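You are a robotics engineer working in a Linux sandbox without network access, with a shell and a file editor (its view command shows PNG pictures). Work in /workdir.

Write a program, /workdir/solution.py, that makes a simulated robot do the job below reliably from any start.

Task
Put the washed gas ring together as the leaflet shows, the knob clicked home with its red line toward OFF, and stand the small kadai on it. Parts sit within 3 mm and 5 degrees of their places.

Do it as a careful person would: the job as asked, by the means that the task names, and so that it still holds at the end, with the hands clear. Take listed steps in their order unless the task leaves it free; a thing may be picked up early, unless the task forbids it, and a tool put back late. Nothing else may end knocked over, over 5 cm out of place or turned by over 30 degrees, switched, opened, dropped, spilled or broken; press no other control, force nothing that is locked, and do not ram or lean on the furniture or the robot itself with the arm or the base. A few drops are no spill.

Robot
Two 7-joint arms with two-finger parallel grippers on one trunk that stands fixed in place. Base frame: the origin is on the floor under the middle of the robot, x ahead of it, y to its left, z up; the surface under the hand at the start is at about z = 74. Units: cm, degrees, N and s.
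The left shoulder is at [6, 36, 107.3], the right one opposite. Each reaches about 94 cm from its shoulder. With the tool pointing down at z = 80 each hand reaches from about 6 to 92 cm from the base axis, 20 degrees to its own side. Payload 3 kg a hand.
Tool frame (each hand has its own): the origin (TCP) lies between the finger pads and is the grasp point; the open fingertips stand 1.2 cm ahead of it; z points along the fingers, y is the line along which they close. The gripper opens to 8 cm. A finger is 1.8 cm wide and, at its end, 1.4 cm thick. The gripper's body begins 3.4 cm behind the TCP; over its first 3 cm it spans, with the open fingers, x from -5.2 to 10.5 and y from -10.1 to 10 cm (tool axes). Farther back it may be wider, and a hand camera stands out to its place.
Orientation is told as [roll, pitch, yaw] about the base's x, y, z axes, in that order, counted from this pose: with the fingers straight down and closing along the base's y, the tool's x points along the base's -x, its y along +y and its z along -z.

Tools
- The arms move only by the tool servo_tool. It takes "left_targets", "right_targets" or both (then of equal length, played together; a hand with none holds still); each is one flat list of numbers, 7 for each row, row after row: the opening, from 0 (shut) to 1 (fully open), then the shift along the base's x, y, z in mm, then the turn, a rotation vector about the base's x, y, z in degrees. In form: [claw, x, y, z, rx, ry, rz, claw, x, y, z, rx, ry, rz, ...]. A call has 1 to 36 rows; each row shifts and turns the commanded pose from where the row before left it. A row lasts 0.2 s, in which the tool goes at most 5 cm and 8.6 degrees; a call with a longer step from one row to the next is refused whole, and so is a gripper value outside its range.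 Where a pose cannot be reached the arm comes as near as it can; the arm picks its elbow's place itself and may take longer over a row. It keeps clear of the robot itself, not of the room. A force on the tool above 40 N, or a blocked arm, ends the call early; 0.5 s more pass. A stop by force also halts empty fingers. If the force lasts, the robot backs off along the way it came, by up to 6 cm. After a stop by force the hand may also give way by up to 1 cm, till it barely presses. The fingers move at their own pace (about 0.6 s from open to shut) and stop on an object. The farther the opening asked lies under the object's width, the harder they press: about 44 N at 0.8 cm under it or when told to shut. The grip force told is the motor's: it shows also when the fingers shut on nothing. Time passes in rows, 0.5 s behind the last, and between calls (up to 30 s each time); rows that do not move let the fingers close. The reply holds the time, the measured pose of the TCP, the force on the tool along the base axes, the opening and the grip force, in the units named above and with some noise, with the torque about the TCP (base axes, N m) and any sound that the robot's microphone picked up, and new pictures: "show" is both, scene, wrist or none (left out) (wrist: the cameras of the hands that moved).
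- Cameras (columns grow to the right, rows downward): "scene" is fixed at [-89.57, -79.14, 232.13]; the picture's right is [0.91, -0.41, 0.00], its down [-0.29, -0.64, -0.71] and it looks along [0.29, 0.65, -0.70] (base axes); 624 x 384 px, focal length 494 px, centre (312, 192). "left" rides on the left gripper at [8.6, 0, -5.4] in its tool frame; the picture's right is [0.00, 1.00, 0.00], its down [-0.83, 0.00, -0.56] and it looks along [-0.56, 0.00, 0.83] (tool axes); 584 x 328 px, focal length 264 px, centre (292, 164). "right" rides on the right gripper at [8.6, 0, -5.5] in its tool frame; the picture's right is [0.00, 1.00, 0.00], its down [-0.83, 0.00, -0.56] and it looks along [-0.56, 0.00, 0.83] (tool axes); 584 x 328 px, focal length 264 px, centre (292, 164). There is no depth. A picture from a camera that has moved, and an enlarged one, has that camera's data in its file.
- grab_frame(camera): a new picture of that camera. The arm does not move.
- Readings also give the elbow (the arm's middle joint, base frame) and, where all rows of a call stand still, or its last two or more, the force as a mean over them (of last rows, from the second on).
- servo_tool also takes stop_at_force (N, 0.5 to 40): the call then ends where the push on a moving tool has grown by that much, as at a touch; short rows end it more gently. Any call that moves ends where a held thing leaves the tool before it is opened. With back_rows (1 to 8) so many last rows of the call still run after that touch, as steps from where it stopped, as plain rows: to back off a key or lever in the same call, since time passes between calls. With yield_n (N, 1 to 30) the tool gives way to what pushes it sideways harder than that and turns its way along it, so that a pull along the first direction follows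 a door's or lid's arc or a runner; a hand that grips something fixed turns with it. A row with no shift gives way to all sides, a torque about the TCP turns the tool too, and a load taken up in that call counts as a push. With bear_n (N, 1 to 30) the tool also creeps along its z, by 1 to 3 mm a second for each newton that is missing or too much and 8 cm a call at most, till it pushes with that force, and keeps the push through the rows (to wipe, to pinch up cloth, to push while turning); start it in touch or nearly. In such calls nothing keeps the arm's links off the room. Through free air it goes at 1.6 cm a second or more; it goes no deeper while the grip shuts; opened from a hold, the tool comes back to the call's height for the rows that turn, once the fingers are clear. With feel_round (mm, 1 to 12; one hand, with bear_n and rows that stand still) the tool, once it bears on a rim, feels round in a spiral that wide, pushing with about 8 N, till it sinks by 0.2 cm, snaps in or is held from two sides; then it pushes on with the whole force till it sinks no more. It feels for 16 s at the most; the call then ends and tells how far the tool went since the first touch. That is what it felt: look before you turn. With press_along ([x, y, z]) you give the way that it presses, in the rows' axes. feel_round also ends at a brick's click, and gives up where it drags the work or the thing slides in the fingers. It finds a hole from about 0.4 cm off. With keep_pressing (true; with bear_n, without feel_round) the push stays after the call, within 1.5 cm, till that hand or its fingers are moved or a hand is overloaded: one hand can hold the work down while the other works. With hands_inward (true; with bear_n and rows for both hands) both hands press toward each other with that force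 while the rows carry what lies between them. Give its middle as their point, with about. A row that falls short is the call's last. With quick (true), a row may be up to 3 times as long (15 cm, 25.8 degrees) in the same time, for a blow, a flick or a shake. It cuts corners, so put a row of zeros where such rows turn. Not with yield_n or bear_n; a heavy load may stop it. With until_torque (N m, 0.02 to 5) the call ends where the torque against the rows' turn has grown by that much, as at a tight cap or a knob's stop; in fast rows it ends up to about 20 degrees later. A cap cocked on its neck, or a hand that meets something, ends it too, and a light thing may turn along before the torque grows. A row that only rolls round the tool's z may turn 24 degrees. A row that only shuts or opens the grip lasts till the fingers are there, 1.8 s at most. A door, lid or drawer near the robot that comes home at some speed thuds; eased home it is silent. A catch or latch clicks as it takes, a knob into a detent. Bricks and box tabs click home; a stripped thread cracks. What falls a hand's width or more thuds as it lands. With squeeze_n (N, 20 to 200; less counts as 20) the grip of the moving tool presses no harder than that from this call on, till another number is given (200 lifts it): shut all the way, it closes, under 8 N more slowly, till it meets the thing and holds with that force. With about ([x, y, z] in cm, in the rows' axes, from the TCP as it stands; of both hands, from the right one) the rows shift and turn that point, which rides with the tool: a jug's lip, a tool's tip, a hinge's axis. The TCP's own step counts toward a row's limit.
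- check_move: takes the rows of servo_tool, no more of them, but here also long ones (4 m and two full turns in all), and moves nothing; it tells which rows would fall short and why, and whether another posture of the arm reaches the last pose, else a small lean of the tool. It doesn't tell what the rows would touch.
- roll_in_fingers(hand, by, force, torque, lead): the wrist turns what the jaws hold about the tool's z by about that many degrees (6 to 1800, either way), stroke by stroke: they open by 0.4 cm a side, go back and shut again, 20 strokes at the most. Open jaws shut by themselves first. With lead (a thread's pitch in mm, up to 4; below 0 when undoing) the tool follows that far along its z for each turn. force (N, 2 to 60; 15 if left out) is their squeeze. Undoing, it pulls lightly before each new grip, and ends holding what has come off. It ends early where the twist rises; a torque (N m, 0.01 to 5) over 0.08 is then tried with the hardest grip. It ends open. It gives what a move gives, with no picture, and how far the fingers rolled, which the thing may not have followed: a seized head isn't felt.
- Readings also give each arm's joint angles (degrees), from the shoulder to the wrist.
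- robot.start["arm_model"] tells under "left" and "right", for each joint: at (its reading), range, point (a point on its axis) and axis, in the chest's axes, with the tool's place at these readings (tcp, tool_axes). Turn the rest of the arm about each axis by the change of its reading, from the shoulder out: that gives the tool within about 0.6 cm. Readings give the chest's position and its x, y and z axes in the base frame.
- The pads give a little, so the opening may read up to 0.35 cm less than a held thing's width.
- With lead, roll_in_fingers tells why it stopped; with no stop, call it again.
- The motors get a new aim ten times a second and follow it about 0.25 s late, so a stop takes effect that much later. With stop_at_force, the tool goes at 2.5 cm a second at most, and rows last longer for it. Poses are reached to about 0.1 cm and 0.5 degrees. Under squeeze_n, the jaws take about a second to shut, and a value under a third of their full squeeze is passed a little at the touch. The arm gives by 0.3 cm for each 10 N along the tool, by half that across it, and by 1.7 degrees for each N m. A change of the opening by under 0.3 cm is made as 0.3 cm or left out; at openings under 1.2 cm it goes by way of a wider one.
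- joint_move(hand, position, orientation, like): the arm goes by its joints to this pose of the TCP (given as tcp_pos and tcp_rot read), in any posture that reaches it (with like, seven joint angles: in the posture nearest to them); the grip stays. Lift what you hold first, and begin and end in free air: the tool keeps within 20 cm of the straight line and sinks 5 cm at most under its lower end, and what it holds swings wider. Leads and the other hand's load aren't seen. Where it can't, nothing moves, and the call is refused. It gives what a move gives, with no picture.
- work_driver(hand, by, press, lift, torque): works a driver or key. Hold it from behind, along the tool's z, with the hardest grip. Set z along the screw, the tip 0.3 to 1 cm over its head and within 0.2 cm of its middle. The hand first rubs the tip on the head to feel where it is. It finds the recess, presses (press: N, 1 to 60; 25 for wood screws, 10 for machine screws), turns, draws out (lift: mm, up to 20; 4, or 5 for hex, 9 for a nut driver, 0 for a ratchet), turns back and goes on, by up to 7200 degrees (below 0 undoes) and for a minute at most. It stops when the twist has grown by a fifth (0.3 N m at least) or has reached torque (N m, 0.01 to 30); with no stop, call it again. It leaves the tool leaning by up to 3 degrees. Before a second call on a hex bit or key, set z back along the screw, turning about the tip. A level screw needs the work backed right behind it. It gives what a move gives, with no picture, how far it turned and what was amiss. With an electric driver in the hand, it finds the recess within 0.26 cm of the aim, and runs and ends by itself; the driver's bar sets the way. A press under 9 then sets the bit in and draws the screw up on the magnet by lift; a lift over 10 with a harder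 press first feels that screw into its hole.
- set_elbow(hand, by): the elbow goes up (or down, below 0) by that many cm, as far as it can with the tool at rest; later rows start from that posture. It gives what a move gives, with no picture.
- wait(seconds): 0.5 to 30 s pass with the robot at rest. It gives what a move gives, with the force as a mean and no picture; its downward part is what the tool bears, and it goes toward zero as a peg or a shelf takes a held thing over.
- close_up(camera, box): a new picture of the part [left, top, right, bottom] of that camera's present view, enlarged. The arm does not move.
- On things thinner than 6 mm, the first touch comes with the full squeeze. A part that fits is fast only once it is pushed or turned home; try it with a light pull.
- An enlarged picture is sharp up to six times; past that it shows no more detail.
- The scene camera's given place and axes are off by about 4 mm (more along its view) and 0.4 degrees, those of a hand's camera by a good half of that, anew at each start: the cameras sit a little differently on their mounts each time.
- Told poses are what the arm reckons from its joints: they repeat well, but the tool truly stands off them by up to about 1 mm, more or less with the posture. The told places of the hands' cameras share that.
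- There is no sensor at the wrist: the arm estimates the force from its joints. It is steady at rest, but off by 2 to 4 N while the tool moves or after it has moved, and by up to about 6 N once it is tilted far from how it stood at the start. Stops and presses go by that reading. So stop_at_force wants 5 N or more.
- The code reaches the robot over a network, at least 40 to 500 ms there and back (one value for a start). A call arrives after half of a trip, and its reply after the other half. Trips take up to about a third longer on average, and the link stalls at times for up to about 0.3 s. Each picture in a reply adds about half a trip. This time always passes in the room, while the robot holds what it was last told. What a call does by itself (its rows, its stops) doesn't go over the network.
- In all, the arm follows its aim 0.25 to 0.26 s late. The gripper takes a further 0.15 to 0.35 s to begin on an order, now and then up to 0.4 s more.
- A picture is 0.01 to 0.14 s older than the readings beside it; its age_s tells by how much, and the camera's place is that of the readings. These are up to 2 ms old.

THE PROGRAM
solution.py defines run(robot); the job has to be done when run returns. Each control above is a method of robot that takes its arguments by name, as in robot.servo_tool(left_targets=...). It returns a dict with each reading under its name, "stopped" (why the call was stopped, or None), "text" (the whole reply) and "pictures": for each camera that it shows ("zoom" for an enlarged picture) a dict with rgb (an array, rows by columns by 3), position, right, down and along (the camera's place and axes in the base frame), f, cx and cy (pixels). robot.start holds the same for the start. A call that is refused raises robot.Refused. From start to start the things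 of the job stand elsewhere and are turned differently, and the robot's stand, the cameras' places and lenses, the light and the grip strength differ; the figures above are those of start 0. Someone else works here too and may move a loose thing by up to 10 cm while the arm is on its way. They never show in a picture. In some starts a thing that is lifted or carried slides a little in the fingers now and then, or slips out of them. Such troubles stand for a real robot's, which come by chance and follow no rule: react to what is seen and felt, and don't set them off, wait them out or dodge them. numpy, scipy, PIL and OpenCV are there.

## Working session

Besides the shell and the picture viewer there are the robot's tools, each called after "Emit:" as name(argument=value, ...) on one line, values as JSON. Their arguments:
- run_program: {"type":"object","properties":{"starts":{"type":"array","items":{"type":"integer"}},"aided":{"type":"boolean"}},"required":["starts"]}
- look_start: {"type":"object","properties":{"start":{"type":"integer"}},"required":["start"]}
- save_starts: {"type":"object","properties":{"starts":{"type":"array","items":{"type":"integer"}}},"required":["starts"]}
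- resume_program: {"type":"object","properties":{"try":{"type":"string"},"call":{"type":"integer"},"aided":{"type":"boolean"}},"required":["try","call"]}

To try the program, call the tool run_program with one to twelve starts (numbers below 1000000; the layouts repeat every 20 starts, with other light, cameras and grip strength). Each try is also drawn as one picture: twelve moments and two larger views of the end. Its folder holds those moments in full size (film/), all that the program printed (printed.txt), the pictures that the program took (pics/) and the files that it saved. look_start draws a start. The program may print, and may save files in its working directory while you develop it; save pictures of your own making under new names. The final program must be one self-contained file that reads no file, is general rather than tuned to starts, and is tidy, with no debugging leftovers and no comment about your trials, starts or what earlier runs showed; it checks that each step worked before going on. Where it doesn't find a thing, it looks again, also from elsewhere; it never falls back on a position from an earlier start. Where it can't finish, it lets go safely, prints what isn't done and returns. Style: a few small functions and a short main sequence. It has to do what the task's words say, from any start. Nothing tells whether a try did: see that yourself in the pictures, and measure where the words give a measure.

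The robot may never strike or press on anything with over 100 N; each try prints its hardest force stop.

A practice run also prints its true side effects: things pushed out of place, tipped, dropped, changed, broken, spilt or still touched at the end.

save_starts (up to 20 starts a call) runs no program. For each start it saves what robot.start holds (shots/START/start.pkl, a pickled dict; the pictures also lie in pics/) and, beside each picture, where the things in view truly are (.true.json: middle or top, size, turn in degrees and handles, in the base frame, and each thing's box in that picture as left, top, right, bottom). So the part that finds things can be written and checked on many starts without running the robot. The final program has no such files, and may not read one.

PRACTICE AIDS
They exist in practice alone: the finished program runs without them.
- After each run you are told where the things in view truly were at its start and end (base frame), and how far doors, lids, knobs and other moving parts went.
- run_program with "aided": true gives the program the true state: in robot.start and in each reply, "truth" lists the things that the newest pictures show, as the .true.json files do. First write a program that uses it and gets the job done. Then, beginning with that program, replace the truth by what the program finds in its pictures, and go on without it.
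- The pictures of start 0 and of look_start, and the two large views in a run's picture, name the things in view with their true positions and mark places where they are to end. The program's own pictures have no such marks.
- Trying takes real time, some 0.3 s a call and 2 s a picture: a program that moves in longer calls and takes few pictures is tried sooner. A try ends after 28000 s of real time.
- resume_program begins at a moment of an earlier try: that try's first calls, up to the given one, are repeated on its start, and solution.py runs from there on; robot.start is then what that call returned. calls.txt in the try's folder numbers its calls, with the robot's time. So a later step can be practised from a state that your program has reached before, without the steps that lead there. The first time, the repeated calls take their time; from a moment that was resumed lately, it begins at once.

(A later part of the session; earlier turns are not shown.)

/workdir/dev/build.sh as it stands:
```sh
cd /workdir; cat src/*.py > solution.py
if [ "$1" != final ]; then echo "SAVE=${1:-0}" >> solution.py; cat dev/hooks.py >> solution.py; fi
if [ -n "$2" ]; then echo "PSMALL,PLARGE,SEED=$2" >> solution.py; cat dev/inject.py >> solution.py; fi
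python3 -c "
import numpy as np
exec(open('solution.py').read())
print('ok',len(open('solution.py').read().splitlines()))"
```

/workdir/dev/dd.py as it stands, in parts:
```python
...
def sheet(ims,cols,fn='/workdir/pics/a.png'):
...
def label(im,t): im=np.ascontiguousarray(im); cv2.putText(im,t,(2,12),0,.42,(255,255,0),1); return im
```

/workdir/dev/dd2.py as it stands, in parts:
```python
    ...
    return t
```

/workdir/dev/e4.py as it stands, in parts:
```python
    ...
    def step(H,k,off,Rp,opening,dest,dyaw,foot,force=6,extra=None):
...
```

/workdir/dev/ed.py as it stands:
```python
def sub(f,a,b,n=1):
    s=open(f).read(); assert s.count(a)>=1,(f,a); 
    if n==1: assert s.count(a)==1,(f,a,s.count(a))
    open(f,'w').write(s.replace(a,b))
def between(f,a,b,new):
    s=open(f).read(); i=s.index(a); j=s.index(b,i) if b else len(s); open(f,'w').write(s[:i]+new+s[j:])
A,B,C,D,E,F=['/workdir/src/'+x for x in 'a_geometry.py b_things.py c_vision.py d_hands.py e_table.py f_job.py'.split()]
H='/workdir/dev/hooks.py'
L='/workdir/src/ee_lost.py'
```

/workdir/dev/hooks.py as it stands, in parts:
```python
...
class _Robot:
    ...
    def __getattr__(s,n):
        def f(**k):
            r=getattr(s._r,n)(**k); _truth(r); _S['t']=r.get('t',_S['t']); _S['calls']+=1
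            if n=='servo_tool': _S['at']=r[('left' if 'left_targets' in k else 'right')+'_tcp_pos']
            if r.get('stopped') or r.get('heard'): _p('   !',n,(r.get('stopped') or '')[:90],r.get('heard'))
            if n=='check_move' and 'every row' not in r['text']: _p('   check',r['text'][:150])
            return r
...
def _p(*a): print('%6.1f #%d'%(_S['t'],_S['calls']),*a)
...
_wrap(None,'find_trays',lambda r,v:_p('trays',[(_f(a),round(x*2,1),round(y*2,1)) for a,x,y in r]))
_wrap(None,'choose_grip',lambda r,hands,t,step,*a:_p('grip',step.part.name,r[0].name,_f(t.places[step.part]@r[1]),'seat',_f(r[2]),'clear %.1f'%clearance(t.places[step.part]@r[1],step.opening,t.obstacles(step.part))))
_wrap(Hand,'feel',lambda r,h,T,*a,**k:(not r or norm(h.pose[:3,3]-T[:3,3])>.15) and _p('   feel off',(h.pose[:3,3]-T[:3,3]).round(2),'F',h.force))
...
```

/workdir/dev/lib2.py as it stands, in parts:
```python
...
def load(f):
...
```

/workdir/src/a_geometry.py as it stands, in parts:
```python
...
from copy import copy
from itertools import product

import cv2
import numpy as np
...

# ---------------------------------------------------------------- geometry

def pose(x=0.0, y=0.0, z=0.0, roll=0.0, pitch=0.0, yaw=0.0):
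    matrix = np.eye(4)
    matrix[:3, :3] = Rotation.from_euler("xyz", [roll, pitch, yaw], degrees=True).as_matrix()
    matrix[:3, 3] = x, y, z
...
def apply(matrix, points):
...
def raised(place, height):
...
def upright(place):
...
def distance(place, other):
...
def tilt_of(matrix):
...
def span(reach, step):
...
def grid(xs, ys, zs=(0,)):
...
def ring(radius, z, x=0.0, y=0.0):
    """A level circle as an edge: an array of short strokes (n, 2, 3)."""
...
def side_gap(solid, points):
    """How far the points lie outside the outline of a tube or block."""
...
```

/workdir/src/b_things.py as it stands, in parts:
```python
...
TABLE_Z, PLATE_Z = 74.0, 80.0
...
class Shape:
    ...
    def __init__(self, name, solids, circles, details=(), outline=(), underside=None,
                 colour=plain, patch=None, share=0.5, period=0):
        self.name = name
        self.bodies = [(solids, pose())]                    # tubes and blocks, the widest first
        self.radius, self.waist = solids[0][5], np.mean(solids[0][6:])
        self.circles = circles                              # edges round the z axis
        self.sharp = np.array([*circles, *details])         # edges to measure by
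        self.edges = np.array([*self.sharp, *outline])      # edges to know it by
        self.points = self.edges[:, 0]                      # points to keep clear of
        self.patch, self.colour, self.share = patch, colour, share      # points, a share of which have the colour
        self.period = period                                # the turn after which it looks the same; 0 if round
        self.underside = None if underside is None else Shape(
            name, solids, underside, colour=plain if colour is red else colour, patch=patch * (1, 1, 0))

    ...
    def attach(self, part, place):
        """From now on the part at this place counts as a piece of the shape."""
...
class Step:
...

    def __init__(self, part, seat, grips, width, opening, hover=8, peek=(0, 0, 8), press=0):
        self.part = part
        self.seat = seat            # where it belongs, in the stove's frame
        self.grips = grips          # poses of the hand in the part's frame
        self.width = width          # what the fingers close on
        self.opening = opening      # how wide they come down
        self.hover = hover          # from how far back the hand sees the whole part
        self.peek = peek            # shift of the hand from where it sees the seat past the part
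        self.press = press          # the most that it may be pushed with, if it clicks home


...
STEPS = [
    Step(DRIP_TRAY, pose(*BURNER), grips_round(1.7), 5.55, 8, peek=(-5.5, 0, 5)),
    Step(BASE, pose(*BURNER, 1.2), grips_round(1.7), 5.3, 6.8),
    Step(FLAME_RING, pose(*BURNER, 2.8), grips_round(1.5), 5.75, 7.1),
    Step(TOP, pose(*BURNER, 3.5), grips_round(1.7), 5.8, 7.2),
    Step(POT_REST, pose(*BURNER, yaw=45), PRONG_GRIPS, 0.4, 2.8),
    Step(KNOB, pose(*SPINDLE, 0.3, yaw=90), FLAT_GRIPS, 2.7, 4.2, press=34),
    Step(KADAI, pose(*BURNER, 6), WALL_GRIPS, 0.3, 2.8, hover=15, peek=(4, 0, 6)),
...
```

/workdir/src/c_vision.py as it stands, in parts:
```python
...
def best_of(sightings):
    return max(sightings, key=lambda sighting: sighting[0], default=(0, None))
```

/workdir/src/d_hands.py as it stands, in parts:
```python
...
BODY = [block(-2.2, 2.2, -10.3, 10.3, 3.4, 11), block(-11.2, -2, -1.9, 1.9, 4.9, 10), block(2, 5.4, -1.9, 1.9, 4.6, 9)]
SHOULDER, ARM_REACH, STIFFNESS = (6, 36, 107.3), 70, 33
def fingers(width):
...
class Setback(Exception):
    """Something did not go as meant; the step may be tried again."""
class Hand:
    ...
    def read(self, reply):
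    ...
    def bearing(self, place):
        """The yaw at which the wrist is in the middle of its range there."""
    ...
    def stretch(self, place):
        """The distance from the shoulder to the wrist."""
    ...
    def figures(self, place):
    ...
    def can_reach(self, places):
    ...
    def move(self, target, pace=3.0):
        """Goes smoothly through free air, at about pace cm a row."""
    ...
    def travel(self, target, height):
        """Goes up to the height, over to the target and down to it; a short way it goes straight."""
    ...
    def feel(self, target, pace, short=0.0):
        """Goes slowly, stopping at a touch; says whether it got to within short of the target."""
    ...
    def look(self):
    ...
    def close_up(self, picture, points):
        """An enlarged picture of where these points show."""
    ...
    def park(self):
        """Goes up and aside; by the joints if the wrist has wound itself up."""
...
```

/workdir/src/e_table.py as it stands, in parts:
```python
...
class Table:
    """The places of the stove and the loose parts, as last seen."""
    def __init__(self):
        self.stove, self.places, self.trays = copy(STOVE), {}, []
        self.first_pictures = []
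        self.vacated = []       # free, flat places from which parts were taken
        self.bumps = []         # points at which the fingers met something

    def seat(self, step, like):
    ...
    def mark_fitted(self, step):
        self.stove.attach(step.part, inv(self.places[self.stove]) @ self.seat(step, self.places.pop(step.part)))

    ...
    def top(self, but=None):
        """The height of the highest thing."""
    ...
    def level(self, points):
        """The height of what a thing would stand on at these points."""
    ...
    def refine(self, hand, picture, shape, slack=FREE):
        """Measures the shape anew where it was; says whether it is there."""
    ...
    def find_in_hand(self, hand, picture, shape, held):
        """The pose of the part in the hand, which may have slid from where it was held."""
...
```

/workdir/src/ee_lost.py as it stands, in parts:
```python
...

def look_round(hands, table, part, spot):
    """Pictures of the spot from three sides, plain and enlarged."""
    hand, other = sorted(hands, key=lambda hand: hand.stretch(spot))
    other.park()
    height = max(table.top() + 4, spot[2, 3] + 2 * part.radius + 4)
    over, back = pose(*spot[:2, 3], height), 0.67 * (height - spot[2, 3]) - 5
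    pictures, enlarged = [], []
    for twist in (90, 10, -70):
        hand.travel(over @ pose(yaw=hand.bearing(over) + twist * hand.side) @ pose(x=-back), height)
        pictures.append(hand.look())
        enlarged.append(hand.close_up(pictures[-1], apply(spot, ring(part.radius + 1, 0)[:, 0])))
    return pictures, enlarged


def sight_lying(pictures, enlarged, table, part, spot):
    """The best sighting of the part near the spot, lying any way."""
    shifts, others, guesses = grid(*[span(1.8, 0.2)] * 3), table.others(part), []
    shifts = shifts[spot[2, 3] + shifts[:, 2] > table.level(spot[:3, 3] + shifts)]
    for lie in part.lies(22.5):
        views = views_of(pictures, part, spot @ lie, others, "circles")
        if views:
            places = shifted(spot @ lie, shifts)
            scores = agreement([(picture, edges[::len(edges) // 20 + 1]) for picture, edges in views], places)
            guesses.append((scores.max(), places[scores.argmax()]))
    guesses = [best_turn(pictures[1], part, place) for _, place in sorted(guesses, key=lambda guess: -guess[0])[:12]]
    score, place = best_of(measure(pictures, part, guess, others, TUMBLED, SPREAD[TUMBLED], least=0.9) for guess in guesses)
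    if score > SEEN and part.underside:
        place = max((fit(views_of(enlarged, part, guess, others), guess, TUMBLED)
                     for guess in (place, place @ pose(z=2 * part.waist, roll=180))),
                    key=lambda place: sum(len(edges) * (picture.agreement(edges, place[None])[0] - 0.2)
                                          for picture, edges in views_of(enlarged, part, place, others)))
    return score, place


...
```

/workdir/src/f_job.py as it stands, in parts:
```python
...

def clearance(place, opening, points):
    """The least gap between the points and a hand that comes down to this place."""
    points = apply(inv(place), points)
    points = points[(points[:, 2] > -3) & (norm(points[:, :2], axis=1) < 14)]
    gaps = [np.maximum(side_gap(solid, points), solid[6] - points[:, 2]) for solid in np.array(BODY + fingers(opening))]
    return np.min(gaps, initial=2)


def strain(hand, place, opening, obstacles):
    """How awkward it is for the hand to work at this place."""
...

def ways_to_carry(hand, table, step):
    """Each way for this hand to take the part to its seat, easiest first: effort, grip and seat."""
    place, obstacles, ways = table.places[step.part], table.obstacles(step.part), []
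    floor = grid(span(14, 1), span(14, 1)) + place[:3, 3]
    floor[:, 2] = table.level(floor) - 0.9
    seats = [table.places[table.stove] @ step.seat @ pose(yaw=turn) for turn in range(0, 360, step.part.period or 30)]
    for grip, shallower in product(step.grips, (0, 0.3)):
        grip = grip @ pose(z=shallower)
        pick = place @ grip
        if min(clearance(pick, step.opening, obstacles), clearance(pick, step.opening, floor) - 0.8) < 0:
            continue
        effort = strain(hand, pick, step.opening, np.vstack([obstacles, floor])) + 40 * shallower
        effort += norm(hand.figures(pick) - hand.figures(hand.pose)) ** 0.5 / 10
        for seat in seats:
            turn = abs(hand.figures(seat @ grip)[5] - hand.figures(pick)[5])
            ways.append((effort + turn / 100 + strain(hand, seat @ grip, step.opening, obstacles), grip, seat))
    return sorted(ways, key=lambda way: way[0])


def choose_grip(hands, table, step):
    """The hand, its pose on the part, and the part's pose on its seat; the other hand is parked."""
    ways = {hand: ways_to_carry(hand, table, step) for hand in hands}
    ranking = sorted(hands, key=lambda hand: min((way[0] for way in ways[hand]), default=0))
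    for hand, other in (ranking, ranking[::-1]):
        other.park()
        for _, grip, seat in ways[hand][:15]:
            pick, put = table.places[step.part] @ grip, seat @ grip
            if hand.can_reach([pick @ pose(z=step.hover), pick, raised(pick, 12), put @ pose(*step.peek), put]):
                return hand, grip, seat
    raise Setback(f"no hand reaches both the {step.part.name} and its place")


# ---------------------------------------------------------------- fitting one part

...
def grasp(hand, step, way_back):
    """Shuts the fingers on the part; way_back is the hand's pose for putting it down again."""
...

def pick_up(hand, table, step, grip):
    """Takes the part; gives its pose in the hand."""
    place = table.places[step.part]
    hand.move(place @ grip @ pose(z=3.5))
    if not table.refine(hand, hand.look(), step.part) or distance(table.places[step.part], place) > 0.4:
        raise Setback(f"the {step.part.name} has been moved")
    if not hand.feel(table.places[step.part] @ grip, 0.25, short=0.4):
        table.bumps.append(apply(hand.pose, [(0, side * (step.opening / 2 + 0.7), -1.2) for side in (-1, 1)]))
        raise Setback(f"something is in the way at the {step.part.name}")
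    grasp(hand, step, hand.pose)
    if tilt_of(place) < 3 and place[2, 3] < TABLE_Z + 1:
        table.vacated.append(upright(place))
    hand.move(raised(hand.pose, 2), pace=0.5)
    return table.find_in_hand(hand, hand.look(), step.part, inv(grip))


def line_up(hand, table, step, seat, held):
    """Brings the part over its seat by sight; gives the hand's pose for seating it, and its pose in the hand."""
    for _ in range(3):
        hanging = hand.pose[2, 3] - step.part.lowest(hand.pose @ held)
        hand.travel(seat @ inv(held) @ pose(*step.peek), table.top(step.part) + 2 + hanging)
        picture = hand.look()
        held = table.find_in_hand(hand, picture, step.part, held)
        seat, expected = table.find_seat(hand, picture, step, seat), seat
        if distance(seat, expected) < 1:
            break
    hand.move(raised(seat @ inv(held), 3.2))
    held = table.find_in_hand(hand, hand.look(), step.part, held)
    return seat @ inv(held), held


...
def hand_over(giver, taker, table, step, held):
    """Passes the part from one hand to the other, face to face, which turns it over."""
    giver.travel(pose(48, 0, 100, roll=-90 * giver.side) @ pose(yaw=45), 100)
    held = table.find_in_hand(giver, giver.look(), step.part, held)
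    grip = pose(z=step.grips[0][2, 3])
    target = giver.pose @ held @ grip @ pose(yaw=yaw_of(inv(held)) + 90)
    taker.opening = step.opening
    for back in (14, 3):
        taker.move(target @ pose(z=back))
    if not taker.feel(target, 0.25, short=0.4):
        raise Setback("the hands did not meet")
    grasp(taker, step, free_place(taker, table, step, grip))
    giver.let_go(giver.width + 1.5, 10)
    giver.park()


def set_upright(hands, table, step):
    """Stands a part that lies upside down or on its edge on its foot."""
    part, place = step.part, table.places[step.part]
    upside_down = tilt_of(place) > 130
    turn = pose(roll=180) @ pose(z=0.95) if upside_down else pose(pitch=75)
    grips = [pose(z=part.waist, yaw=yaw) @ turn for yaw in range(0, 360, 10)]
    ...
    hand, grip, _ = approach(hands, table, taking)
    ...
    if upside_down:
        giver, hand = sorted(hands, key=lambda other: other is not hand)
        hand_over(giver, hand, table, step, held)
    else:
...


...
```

```bash
cd /workdir && cp -r src src_v24 && python3 - <<'E'
exec(open('dev/ed.py').read())
sub(B,"""        self.points = self.edges[:, 0]                      # points to keep clear of
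""","""        walls = [ring(solid[5], solid[7], *solid[:2]) for solid in solids if not solid[2]]
        self.points = np.vstack([self.edges, *walls])[:, 0]             # points to keep clear of
""")
between(F,"def ways_to_carry","def choose_grip",'''def free_grips(hand, table, step):
    """The grips with which nothing is in the hand's way, each with its effort; some are shallower or lean aside."""
    place, obstacles, grips = table.places[step.part], table.obstacles(step.part), []
    obstacles = obstacles[norm(obstacles - place[:3, 3], axis=1) < 16 + step.part.radius]
    floor = grid(span(14, 1), span(14, 1)) + place[:3, 3]
    floor[:, 2] = table.level(floor)
    for grip, shallower, lean in product(step.grips, (0, 0.3), span(30, 15)):
        grip = grip @ pose(z=shallower - 1.2, pitch=lean) @ pose(z=1.2)
        pick = place @ grip
        if min(clearance(pick, width, obstacles) for width in (step.opening, step.width)) > 0 \\
                and clearance(pick, step.opening, floor - (0, 0, 0.1)) > 0:
            effort = strain(hand, pick, step.opening, np.vstack([obstacles, floor - (0, 0, 0.9)]))
            effort += 40 * shallower + abs(lean) / 3 + norm(hand.figures(pick) - hand.figures(hand.pose)) ** 0.5 / 10
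            grips.append((effort, grip))
    return sorted(grips, key=first)


def ways_to_carry(hand, table, step):
    """The easiest ways for this hand to take the part to its seat: effort, grip and seat."""
    place, obstacles, ways = table.places[step.part], table.obstacles(step.part), []
    seats = [table.places[table.stove] @ step.seat @ pose(yaw=turn) for turn in range(0, 360, step.part.period or 30)]
    for effort, grip in free_grips(hand, table, step)[:60]:
        turns = [abs(hand.figures(seat @ grip)[5] - hand.figures(place @ grip)[5]) for seat in seats]
        ways += sorted(((effort + turn / 100 + strain(hand, seat @ grip, step.opening, obstacles), grip, seat)
                        for seat, turn in zip(seats, turns)), key=first)[:2]
    return sorted(ways, key=first)[:40]


''')
sub(F,"in ways[hand][:15]:","in ways[hand]:")
sub(A,"from itertools import product\n","from itertools import product\nfrom operator import itemgetter\n")
sub(A,"# ---------------------------------------------------------------- geometry\n","# ---------------------------------------------------------------- geometry\n\nfirst = itemgetter(0)\n\n")
E
grep -n "first" src/*.py | cut -c1-170
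```

```text
src/a_geometry.py:19:first = itemgetter(0)
src/a_geometry.py:117:        first, last = np.maximum(enters, nearest - half).clip(0.005), np.minimum(leaves, nearest + half).clip(None, 1)
src/a_geometry.py:118:        crossings = points + np.linspace(first, last, 10)[1:, :, None] * rays
src/a_geometry.py:119:        behind |= (side_gap(solid, crossings) < margin).any(0) & (first < last)
src/b_things.py:37:        self.bodies = [(solids, pose())]                    # tubes and blocks, the widest first
src/d_hands.py:81:        for first in range(0, len(rows), 36):
src/d_hands.py:82:            reply = self.read(self.robot.servo_tool(**self.targets(rows[first:first + 36]), **options))
src/e_table.py:23:        self.first_pictures = []
src/e_table.py:94:            self.first_pictures += pictures
src/e_table.py:96:                self.trays = find_trays(self.first_pictures)
src/ee_lost.py:9:    for picture, before in zip(pictures, table.first_pictures):
src/f_job.py:36:    return sorted(grips, key=first)
src/f_job.py:46:                        for seat, turn in zip(seats, turns)), key=first)[:2]
src/f_job.py:47:    return sorted(ways, key=first)[:40]
src/f_job.py:217:            if not table.first_pictures:
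```

```bash
cd /workdir && python3 - <<'E'
exec(open('dev/ed.py').read())
sub(A,"first = itemgetter(0)\n\n\n","\n")
sub(F,"key=first","key=itemgetter(0)",0)
sub(F,"key=lambda hand: min((way[0] for way in ways[hand]), default=0)","key=lambda hand: ways[hand][0][0] if ways[hand] else np.inf")
sub(C,"key=lambda sighting: sighting[0]","key=itemgetter(0)")
sub(L,"sorted(guesses, key=lambda guess: -guess[0])[:12]","sorted(guesses, key=itemgetter(0))[-12:]")
E
sed -n 14,24p src/a_geometry.py
cat > dev/gr.py <<'E'
exec(open('/workdir/dev/dd2.py').read())
KEY={'single':'stove','drip':'drip tray','base':'burner base','flame':'flame ring','burner top':'burner top','pot rest':'pot rest','ring knob':'knob','kadai':'kadai'}
def layout(i):
    th={}
    for cam in ('scene','left','right'):
        j=json.load(open(f'/workdir/shots/{i}/pics/000_{cam}.true.json'))
        for t in (j['things'] if isinstance(j,dict) else j): th[t['name']]=t
    return th
def table_from(th,fitted=0):
    t=Table()
    for n,r in th.items():
        c=r['centre']
        if 'drying tray' in n: t.trays.append((pose(c[0],c[1],74,yaw=r['yaw']),r['size'][0]/2,r['size'][1]/2))
        for k,name in KEY.items():
            if k in n:
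                y=r['yaw']+90
                if name=='stove': t.places[t.stove]=pose(c[0],c[1],80,yaw=y)@pose(-9.8,-4.2)
                else: t.places[NAMES[name]]=pose(c[0],c[1],r['foot_top_z'][0],yaw=y+{'pot rest':45,'knob':90}.get(name,0))
    for st in STEPS[:fitted]:
        t.stove.attach(st.part,st.seat); t.places.pop(st.part,None)
    return t
def fake(name):
    h=Hand.__new__(Hand); h.name=name; h.side=1 if name=='left' else -1; h.shoulder=np.multiply(SHOULDER,(1,h.side,1)); h.pose=pose(50,20*h.side,100); return h
HANDS=[fake('left'),fake('right')]
def lean_of(g): return tilt_of(g)
E
cat > dev/gr1.py <<'E'
exec(open('/workdir/dev/gr.py').read())
for i in range(20):
    th=layout(i); out=[]
    for k,st in enumerate(STEPS):
        t=table_from(th,k)
        if st.part not in t.places or t.stove not in t.places: out.append('-'); continue
        t0=time.time()
        w=[ways_to_carry(h,t,st) for h in HANDS]; j=int(np.argmin([x[0][0] if x else 1e9 for x in w])); e,g,s=w[j][0]
        out.append('%s%.0f/%.0f/%.1f'%('LR'[j],e,tilt_of(g),g[2,3]))
    print(i,len(t.trays),*out,'%.1fs'%(time.time()-t0))
E
python3 dev/gr1.py; nproc
```

```text
from scipy.spatial.transform import Rotation


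# ---------------------------------------------------------------- geometry


def pose(x=0.0, y=0.0, z=0.0, roll=0.0, pitch=0.0, yaw=0.0):
    matrix = np.eye(4)
    matrix[:3, :3] = Rotation.from_euler("xyz", [roll, pitch, yaw], degrees=True).as_matrix()
    matrix[:3, 3] = x, y, z
    return matrix
0 1 L1/0/1.7 L4/0/1.7 L1/0/1.5 L3/0/1.7 L1/0/5.4 - L2/19/3.5 0.3s
1 2 L1/0/1.7 R14/15/1.7 L2/0/1.5 R3/0/1.7 L1/0/5.4 L15/0/1.9 L2/19/3.5 0.4s
2 1 L1/0/1.7 L4/0/1.7 L1/0/1.5 L5/0/1.7 L1/0/5.4 R3/0/1.9 L3/19/3.5 0.4s
3 2 L1/0/1.7 L4/0/1.7 L2/0/1.5 R5/0/1.7 L1/0/5.4 R8/15/1.9 R2/19/3.5 0.4s
4 1 - L6/0/1.7 R5/0/1.5 R3/0/1.7 L1/0/5.4 R11/0/1.9 R2/19/3.5 0.4s
5 2 L1/0/1.7 L3/0/1.7 L8/0/1.5 L4/0/1.7 L1/0/5.4 L8/0/1.9 L2/19/3.5 0.4s
6 2 L1/0/1.7 L4/0/1.7 R2/0/1.5 R3/0/1.7 L1/0/5.4 R2/0/1.9 R2/19/3.5 0.4s
7 1 L1/0/1.7 L5/0/1.7 L3/0/1.5 R7/0/1.7 L1/0/5.4 R12/0/1.9 R3/19/3.5 0.3s
8 2 L1/0/1.7 L4/0/1.7 R2/0/1.5 R3/0/1.7 L1/0/5.4 R1/0/1.9 R2/19/3.5 0.4s
9 2 L1/0/1.7 L4/0/1.7 L2/0/1.5 L3/0/1.7 L1/0/5.4 L13/0/1.9 L3/19/3.5 0.4s
10 2 L1/0/1.7 L4/0/1.7 L1/0/1.5 L3/0/1.7 L1/0/5.4 R20/0/1.9 L2/19/3.5 0.4s
11 2 L1/0/1.7 L4/0/1.7 R2/0/1.5 R3/0/1.7 L1/0/5.4 L3/0/1.9 R2/19/3.5 0.4s
12 2 L1/0/1.7 L4/0/1.7 L2/0/1.5 L4/0/1.7 L1/0/5.4 L33/0/2.2 L2/19/3.5 0.4s
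13 2 L1/0/1.7 L4/0/1.7 L1/0/1.5 L3/0/1.7 L1/0/5.4 L32/0/2.2 L2/19/3.5 0.4s
14 2 L1/0/1.7 L4/0/1.7 R1/0/1.5 R3/0/1.7 L1/0/5.4 R5/0/1.9 R2/19/3.5 0.4s
15 1 L1/0/1.7 L4/0/1.7 L1/0/1.5 L3/0/1.7 L1/0/5.4 R2/0/1.9 L3/19/3.5 0.3s
16 1 L1/0/1.7 L4/0/1.7 L17/0/1.5 L3/0/1.7 L1/0/5.4 R26/0/1.9 L2/19/3.5 0.4s
17 2 - R4/0/1.7 - R3/0/1.7 L1/0/5.4 R24/0/1.9 R2/19/3.5 0.3s
18 2 L1/0/1.7 L9/0/1.7 L1/0/1.5 L3/0/1.7 L1/0/5.4 L3/0/1.9 L2/19/3.5 0.4s
19 2 L1/0/1.7 L4/0/1.7 L1/0/1.5 L3/0/1.7 L1/0/5.4 R2/0/1.9 L2/19/3.5 0.4s
2
```

```bash
cd /workdir && cat > dev/gr2.py <<'E'
exec(open('/workdir/dev/gr.py').read())
rng=np.random.default_rng(1); import collections
st_=collections.Counter(); bad=[]
for i in [1,3,5,6,8,9,10,11,12,13,14,18,19]:
    th=layout(i)
    for k in (0,1,2,3,5):
        st=STEPS[k]; t=table_from(th,k); p0=t.places[st.part]; n=0
        for _ in range(3000):
            if n>=8: break
            d=rng.uniform(-10,10,2)
            if not 4<norm(d)<10: continue
            p=pose(*d)@p0@pose(yaw=rng.uniform(0,360))
            rim=apply(p,ring(st.part.radius,0)[:,0]); lv=t.level(np.vstack([rim,p[:3,3]]))
            if np.ptp(lv)>0 or lv[0]>75 or p[0,3]<30: continue
            p[2,3]=lv[0]; ob=t.obstacles(st.part); ob=ob[(ob[:,2]<p[2,3]+2.6)]
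            if norm(ob[:,:2]-p[:2,3],axis=1).min()<st.part.radius: continue
            if any(norm(q[:2,3]-p[:2,3])<s.radius-1 for s,q in t.places.items() if s not in (st.part,t.stove)): continue
            n+=1; t.places[st.part]=p
            g=free_grips(HANDS[0],t,st)
            key='none' if not g else 'lean%.0f'%tilt_of(g[0][1])
            st_[st.part.name,key]+=1
            if not g: bad.append((i,k,p))
print(sorted(st_.items())); pickle.dump(bad,open('dev/bad.pkl','wb'))
ims=[]
for i,k,p in bad[:24]:
    t=table_from(layout(i),k); im=np.zeros((300,300,3),np.uint8)
    for pts,col in ((t.obstacles(STEPS[k].part),None),(apply(p,STEPS[k].part.points),(255,255,0))):
        for q in pts: cv2.circle(im,(int(150-(q[1]-p[1,3])*9),int(150-(q[0]-p[0,3])*9)),1,col or (int(min(255,(q[2]-74)*40)),120,int(max(0,255-(q[2]-74)*40))),-1)
    ims.append(label(im,'%d %s'%(i,STEPS[k].part.name)))
sheet(ims,6)
E
time python3 dev/gr2.py
```

```text
[(('burner base', 'lean0'), 51), (('burner base', 'lean15'), 34), (('burner base', 'lean30'), 4), (('burner base', 'none'), 15), (('burner top', 'lean0'), 90), (('burner top', 'lean15'), 12), (('burner top', 'lean30'), 2), (('drip tray', 'lean0'), 104), (('flame ring', 'lean0'), 95), (('flame ring', 'lean15'), 8), (('flame ring', 'none'), 1), (('knob', 'lean0'), 82), (('knob', 'lean15'), 17), (('knob', 'lean30'), 5)]
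real	2m37.873s
user	2m37.454s
sys	0m0.114s
```

View /workdir/pics/a.png

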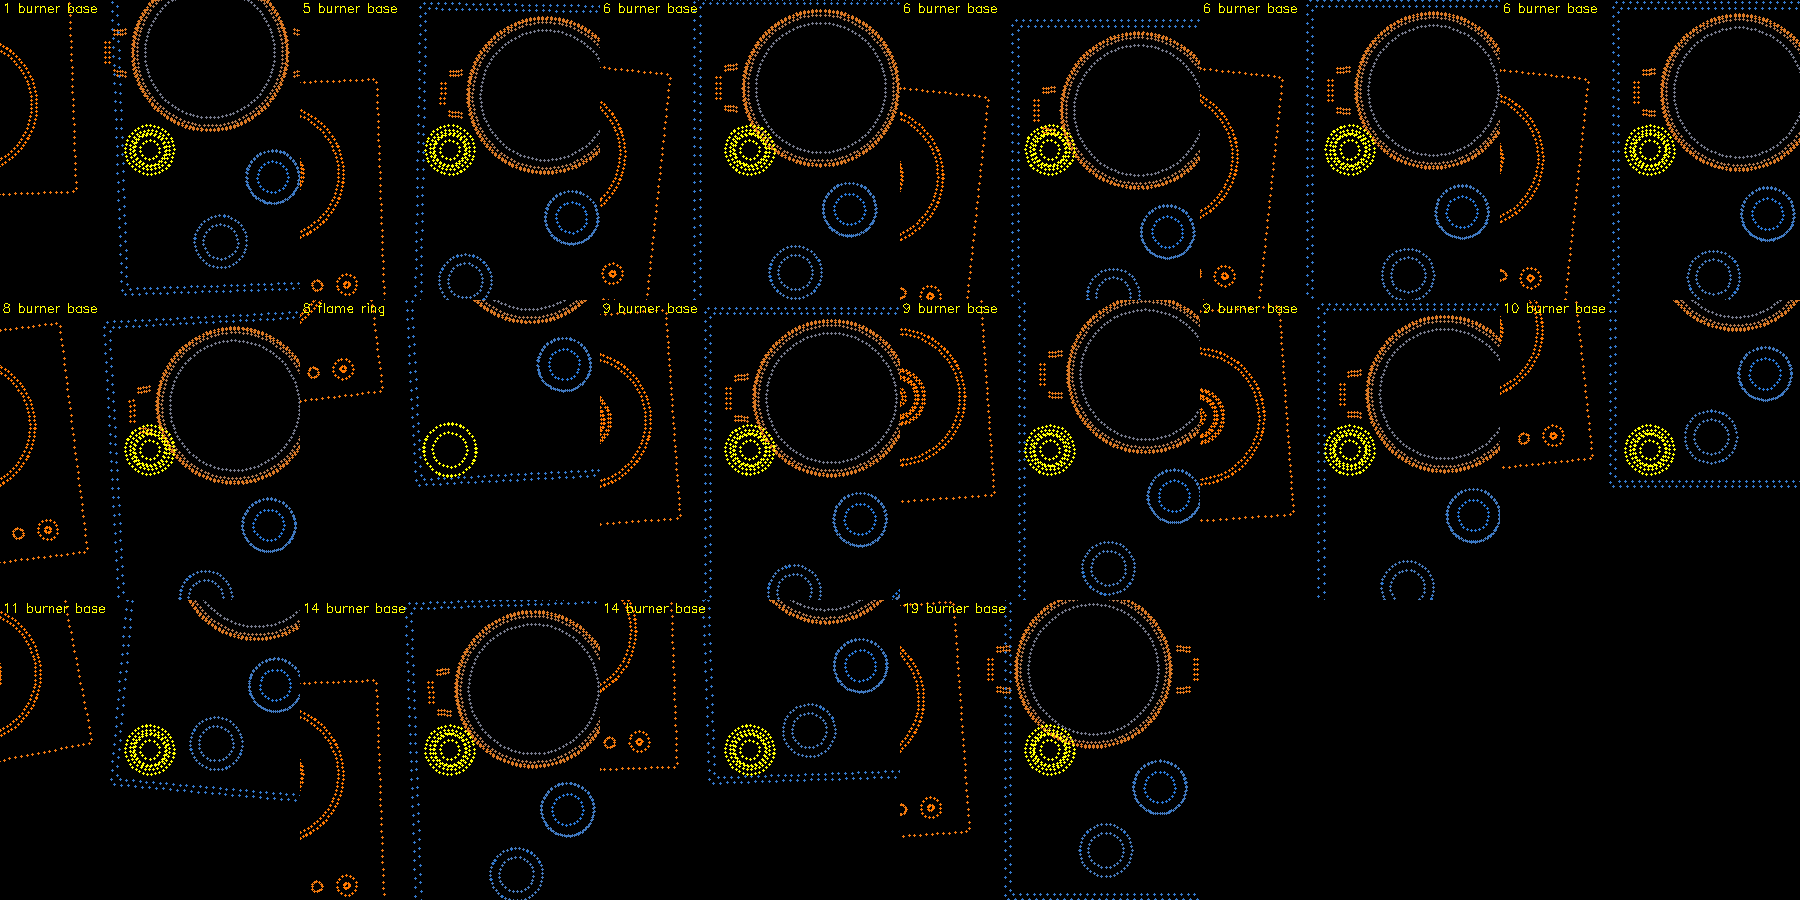

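```bash
cd /workdir && python3 - <<'E'
exec(open('dev/ed.py').read())
sub(B,"opening, hover=8,","opening, leeway=0.6, hover=8,")
sub(B,"""        self.hover = hover ""","""        self.leeway = leeway        # how much less deep they may go
        self.hover = hover """)
sub(B,"5.55, 8, peek","5.55, 8, leeway=0.3, peek")
sub(B,"5.75, 7.1)","5.75, 7.1, leeway=0.7)")
sub(B,"5.8, 7.2)","5.8, 7.2, leeway=0.45)")
sub(B,"2.7, 4.2, press","2.7, 4.2, leeway=0.8, press")
sub(F,"(0, 0.3), span(30, 15))","np.linspace(0, step.leeway, 3), span(30, 15))")
E
cat > dev/gr3.py <<'E'
exec(open('/workdir/dev/gr.py').read())
for i,k,p in pickle.load(open('dev/bad.pkl','rb')):
    t=table_from(layout(i),k); st=STEPS[k]; t.places[st.part]=p; t0=time.time()
    g=free_grips(HANDS[0],t,st)
    print(i,st.part.name,len(g),[(round(e),F(x),round(clearance(p@x,st.opening,t.obstacles(st.part)),2)) for e,x in g[:1]],'%.1f'%(time.time()-t0))
E
python3 dev/gr3.py
```

```text
1 burner base 17 [(43, '[0.00 0.00 2.30 | 0.00 0.00 180.00]', np.float64(0.14))] 0.4
5 burner base 9 [(45, '[0.00 0.00 2.30 | 0.00 0.00 170.00]', np.float64(0.1))] 0.4
6 burner base 5 [(45, '[0.00 0.00 2.30 | 0.00 0.00 70.00]', np.float64(0.1))] 0.4
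6 burner base 0 [] 0.4
6 burner base 5 [(45, '[0.00 0.00 2.30 | 0.00 0.00 40.00]', np.float64(0.1))] 0.4
6 burner base 6 [(45, '[0.00 0.00 2.30 | 0.00 0.00 180.00]', np.float64(0.1))] 0.4
8 burner base 1 [(59, '[0.11 0.29 2.26 | 0.00 15.00 70.00]', np.float64(0.09))] 0.4
8 flame ring 38 [(49, '[0.00 0.00 2.20 | 0.00 0.00 -40.00]', np.float64(0.1))] 0.2
9 burner base 1 [(64, '[-0.29 -0.11 2.26 | 0.00 15.00 -160.00]', np.float64(0.05))] 0.5
9 burner base 10 [(45, '[0.00 0.00 2.30 | 0.00 0.00 90.00]', np.float64(0.1))] 0.4
9 burner base 2 [(45, '[0.00 0.00 2.30 | 0.00 0.00 130.00]', np.float64(0.1))] 0.4
10 burner base 43 [(40, '[0.00 0.00 2.30 | 0.00 0.00 40.00]', np.float64(0.2))] 0.3
11 burner base 49 [(40, '[0.00 0.00 2.30 | 0.00 0.00 140.00]', np.float64(0.2))] 0.3
14 burner base 7 [(45, '[0.00 0.00 2.30 | 0.00 0.00 -120.00]', np.float64(0.1))] 0.4
14 burner base 41 [(40, '[0.00 0.00 2.30 | 0.00 0.00 70.00]', np.float64(0.2))] 0.3
19 burner base 7 [(45, '[0.00 0.00 2.30 | 0.00 0.00 -10.00]', np.float64(0.1))] 0.4
```

```bash
cd /workdir && python3 - <<'E'
exec(open('dev/ed.py').read())
between(F,"def clearance","# ---------------------------------------------------------------- fitting one part",'''def gaps(place, opening, points):
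    """How far the nearer of the points lie from the way of a hand that comes down to this place."""
    points = apply(inv(place), points)
    points = points[(points[:, 2] > -3) & (norm(points[:, :2], axis=1) < 14)]
    return np.min([np.maximum(side_gap(solid, points), solid[6] - points[:, 2])
                   for solid in np.array(BODY + fingers(opening))], axis=0)


def strain(hand, place, opening, obstacles):
    """How awkward it is for the hand to work at this place."""
    tight = 1.2 - gaps(place, opening, obstacles).min(initial=1.2)
    far = max(0, hand.stretch(place) - ARM_REACH + 12)
    twist = hand.twist(place)
    turned = (twist / 110) ** 6 + ((twist - 45 * hand.side) / 150) ** 2 + (tilt_of(place) / 25) ** 2
    return 15 * tight ** 3 + 0.05 * far ** 2 + turned


def ways_to_take(hand, table, step):
    """The easiest grips, each with its effort; where room is short they are shallower or lean aside."""
    place, obstacles, grips = table.places[step.part], table.obstacles(step.part), []
    obstacles = obstacles[norm(obstacles - place[:3, 3], axis=1) < 16 + step.part.radius]
    floor = grid(span(14, 1), span(14, 1)) + place[:3, 3]
    floor[:, 2] = table.level(floor) - 0.9
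    for grip, shallower, lean in product(step.grips, np.linspace(0, step.leeway, 3), span(30, 15)):
        grip = grip @ pose(z=shallower - 1.2, pitch=lean) @ pose(z=1.2)
        pick = place @ grip
        in_the_way = sum((gaps(pick, width, points) < 0).sum() for width, points in (
            (step.opening, obstacles), (step.width, obstacles), (step.opening, floor + (0, 0, 0.8))))
        effort = strain(hand, pick, step.opening, np.vstack([obstacles, floor])) + 40 * shallower + abs(lean) / 3
        effort += 100 * in_the_way ** 0.3 + norm(hand.figures(pick) - hand.figures(hand.pose)) ** 0.5 / 10
        grips.append((effort, grip))
    return sorted(grips, key=itemgetter(0))[:40]


def ways_to_carry(hand, table, step):
    """The easiest ways for this hand to take the part to its seat: effort, hand, grip and seat."""
    place, obstacles = table.places[step.part], table.obstacles(step.part)
    seats = [table.places[table.stove] @ step.seat @ pose(yaw=turn) for turn in range(0, 360, step.part.period or 30)]
    for effort, grip in ways_to_take(hand, table, step):
        turns = [abs(hand.figures(seat @ grip)[5] - hand.figures(place @ grip)[5]) for seat in seats]
        yield from sorted(((effort + turn / 100 + strain(hand, seat @ grip, step.opening, obstacles), hand, grip, seat)
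                           for seat, turn in zip(seats, turns)), key=itemgetter(0))[:2]


def choose_grip(hands, table, step):
    """The hand, its pose on the part, and the part's pose on its seat; the other hand is parked."""
    ways = [way for hand in hands for way in ways_to_carry(hand, table, step)]
    for _, hand, grip, seat in sorted(ways, key=itemgetter(0)):
        other_than(hand, hands).park()
        pick, put = table.places[step.part] @ grip, seat @ grip
        if hand.can_reach([pick @ pose(z=step.hover), pick, raised(pick, 12), put @ pose(*step.peek), put]):
            return hand, grip, seat
    raise Setback(f"no hand reaches both the {step.part.name} and its place")


''')
between(F,"def pick_up","def line_up",'''def reach_in(hand, table, target, pace):
    """Feels its way to the target; a touch short of it is noted as an obstacle."""
    if not hand.feel(target, pace, short=0.4):
        tips = [ring(0.4, -1, 0, side * (hand.opening / 2 + 0.7))[:, 0] for side in (-1, 1)]
        table.bumps.append(apply(hand.pose, np.vstack(tips)))
        raise Setback("something is in the way of the hand")


def pick_up(hand, table, step, grip):
    """Takes the part; gives its pose in the hand."""
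    place = table.places[step.part]
    reach_in(hand, table, place @ grip @ pose(z=3.5), 0.5)
    if not table.refine(hand, hand.look(), step.part) or distance(table.places[step.part], place) > 0.4:
        raise Setback(f"the {step.part.name} has been moved")
    reach_in(hand, table, table.places[step.part] @ grip, 0.25)
    grasp(hand, step, hand.pose)
    if tilt_of(place) < 3 and place[2, 3] < TABLE_Z + 1:
        table.vacated.append(upright(place))
    hand.move(raised(hand.pose, 2), pace=0.5)
    held = table.find_in_hand(hand, hand.look(), step.part, inv(grip))
    hand.move(hand.pose @ pose(z=3))
    return held


''')
sub(F,"""        giver, hand = sorted(hands, key=lambda other: other is not hand)
""","""        giver, hand = hand, other_than(hand, hands)
""")
sub(F,"""    if not taker.feel(target, 0.25, short=0.4):
        raise Setback("the hands did not meet")
""","""    if not taker.feel(target, 0.25, short=0.4):
        raise Setback("the hands did not meet")
""")
open(D,'a').write('''

def other_than(hand, hands):
    return hands[hands[0] is hand]
''')
sub(E,"""        self.stove.attach(step.part""","""        self.bumps = []
        self.stove.attach(step.part""")
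between(L,"def look_round","def sight_lying",'''def look_round(hands, table, part, spot):
    """Pictures of the spot from three sides, plain and enlarged; none if no hand gets round it."""
    height = max(table.top() + 4, spot[2, 3] + 2 * part.radius + 4)
    over, back = pose(*spot[:2, 3], height), 0.67 * (height - spot[2, 3]) - 5
    pictures, enlarged = [], []
    for hand, twists in product(sorted(hands, key=lambda hand: hand.stretch(spot)),
                                ((90, 10, -70), (120, 70, 20), (0, -50, -100))):
        places = [over @ pose(yaw=hand.bearing(over) + twist * hand.side) @ pose(x=-back) for twist in twists]
        other_than(hand, hands).park()
        if hand.can_reach(places):
            for place in places:
                hand.travel(place, height)
                pictures.append(hand.look())
                enlarged.append(hand.close_up(pictures[-1], apply(spot, ring(part.radius + 1, 0)[:, 0])))
            break
    return pictures, enlarged


''')
sub(H,"clearance(t.places[step.part]@r[1],step.opening,t.obstacles(step.part))","gaps(t.places[step.part]@r[1],step.opening,t.obstacles(step.part)).min(initial=2)")
sub(H,"'clear %.1f'%","'lean %.0f z %.2f'%(tilt_of(r[1]),r[1][2,3]),'clear %.1f'%")
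sub(H,"if n=='check_move' and 'every row' not in r['text']: _p('   check',r['text'][:150])","if n=='check_move' and 'every row' not in r['text']: _p('   check',r['text'][:5],r['text'][r['text'].find('(')-1:][:110])")
E
sed -i 's/free_grips/ways_to_take/; s/clearance(p@x,st.opening,t.obstacles(st.part))/gaps(p@x,st.opening,t.obstacles(st.part)).min()/' dev/gr3.py; python3 dev/gr3.py
sed -i 's/w=\[ways_to_carry(h,t,st) for h in HANDS\].*/e,h,g,s=min((w for h in HANDS for w in ways_to_carry(h,t,st)),key=itemgetter(0)); j=HANDS.index(h)/' dev/gr1.py;  python3 dev/gr1.py
```

```text
1 burner base 40 [(43, '[0.00 0.00 2.30 | 0.00 0.00 180.00]', np.float64(0.14))] 0.8
5 burner base 40 [(45, '[0.00 0.00 2.30 | 0.00 0.00 170.00]', np.float64(0.1))] 0.8
6 burner base 40 [(45, '[0.00 0.00 2.30 | 0.00 0.00 70.00]', np.float64(0.1))] 0.8
6 burner base 40 [(224, '[0.31 0.00 2.26 | 0.00 15.00 0.00]', np.float64(-0.09))] 0.8
6 burner base 40 [(45, '[0.00 0.00 2.30 | 0.00 0.00 40.00]', np.float64(0.1))] 0.8
6 burner base 40 [(45, '[0.00 0.00 2.30 | 0.00 0.00 180.00]', np.float64(0.1))] 0.8
8 burner base 40 [(59, '[0.11 0.29 2.26 | 0.00 15.00 70.00]', np.float64(0.09))] 0.8
8 flame ring 40 [(49, '[0.00 0.00 2.20 | 0.00 0.00 -40.00]', np.float64(0.1))] 0.6
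9 burner base 40 [(64, '[-0.29 -0.11 2.26 | 0.00 15.00 -160.00]', np.float64(0.05))] 0.8
9 burner base 40 [(45, '[0.00 0.00 2.30 | 0.00 0.00 90.00]', np.float64(0.1))] 0.8
9 burner base 40 [(45, '[0.00 0.00 2.30 | 0.00 0.00 130.00]', np.float64(0.1))] 0.8
10 burner base 40 [(40, '[0.00 0.00 2.30 | 0.00 0.00 40.00]', np.float64(0.2))] 0.7
11 burner base 40 [(40, '[0.00 0.00 2.30 | 0.00 0.00 140.00]', np.float64(0.2))] 0.6
14 burner base 40 [(45, '[0.00 0.00 2.30 | 0.00 0.00 -120.00]', np.float64(0.1))] 0.9
14 burner base 40 [(40, '[0.00 0.00 2.30 | 0.00 0.00 70.00]', np.float64(0.2))] 0.6
19 burner base 40 [(45, '[0.00 0.00 2.30 | 0.00 0.00 -10.00]', np.float64(0.1))] 0.9
0 1 L1/0/1.7 L4/0/1.7 L1/0/1.5 L3/0/1.7 L1/0/5.4 - L2/19/3.5 0.4s
1 2 L1/0/1.7 R14/15/1.7 L2/0/1.5 R3/0/1.7 L1/0/5.4 L15/0/1.9 L2/19/3.5 0.4s
2 1 L1/0/1.7 L4/0/1.7 L1/0/1.5 L5/0/1.7 L1/0/5.4 R3/0/1.9 L3/19/3.5 0.6s
3 2 L1/0/1.7 L4/0/1.7 L2/0/1.5 R5/0/1.7 L1/0/5.4 R8/15/1.9 R2/19/3.5 0.6s
4 1 - L6/0/1.7 R5/0/1.5 R3/0/1.7 L1/0/5.4 R11/0/1.9 R2/19/3.5 0.6s
5 2 L1/0/1.7 L3/0/1.7 L8/0/1.5 L4/0/1.7 L1/0/5.4 L8/0/1.9 L2/19/3.5 0.6s
6 2 L1/0/1.7 L4/0/1.7 R2/0/1.5 R3/0/1.7 L1/0/5.4 R2/0/1.9 R2/19/3.5 0.6s
7 1 L1/0/1.7 L5/0/1.7 L3/0/1.5 R7/0/1.7 L1/0/5.4 R12/0/1.9 R3/19/3.5 0.6s
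8 2 L1/0/1.7 L4/0/1.7 R2/0/1.5 R3/0/1.7 L1/0/5.4 R1/0/1.9 R2/19/3.5 0.5s
9 2 L1/0/1.7 L4/0/1.7 L2/0/1.5 L3/0/1.7 L1/0/5.4 L13/0/1.9 L3/19/3.5 0.6s
10 2 L1/0/1.7 L4/0/1.7 L1/0/1.5 L3/0/1.7 L1/0/5.4 R20/0/1.9 L2/19/3.5 0.4s
11 2 L1/0/1.7 L4/0/1.7 R2/0/1.5 R3/0/1.7 L1/0/5.4 L3/0/1.9 R2/19/3.5 0.5s
12 2 L1/0/1.7 L4/0/1.7 L2/0/1.5 L4/0/1.7 L1/0/5.4 L32/0/2.3 L2/19/3.5 0.6s
13 2 L1/0/1.7 L4/0/1.7 L1/0/1.5 L3/0/1.7 L1/0/5.4 L31/0/2.3 L2/19/3.5 0.5s
14 2 L1/0/1.7 L4/0/1.7 R1/0/1.5 R3/0/1.7 L1/0/5.4 R5/0/1.9 R2/19/3.5 0.5s
15 1 L1/0/1.7 L4/0/1.7 L1/0/1.5 L3/0/1.7 L1/0/5.4 R2/0/1.9 L3/19/3.5 0.5s
16 1 L1/0/1.7 L4/0/1.7 L17/0/1.5 L3/0/1.7 L1/0/5.4 R26/0/1.9 L2/19/3.5 0.6s
17 2 - R4/0/1.7 - R3/0/1.7 L1/0/5.4 R24/0/1.9 R2/19/3.5 0.6s
18 2 L1/0/1.7 L9/0/1.7 L1/0/1.5 L3/0/1.7 L1/0/5.4 L3/0/1.9 L2/19/3.5 0.6s
19 2 L1/0/1.7 L4/0/1.7 L1/0/1.5 L3/0/1.7 L1/0/5.4 R2/0/1.9 L2/19/3.5 0.6s
```

```bash
cd /workdir && sh dev/build.sh 0
```

```text
ok 1213
```

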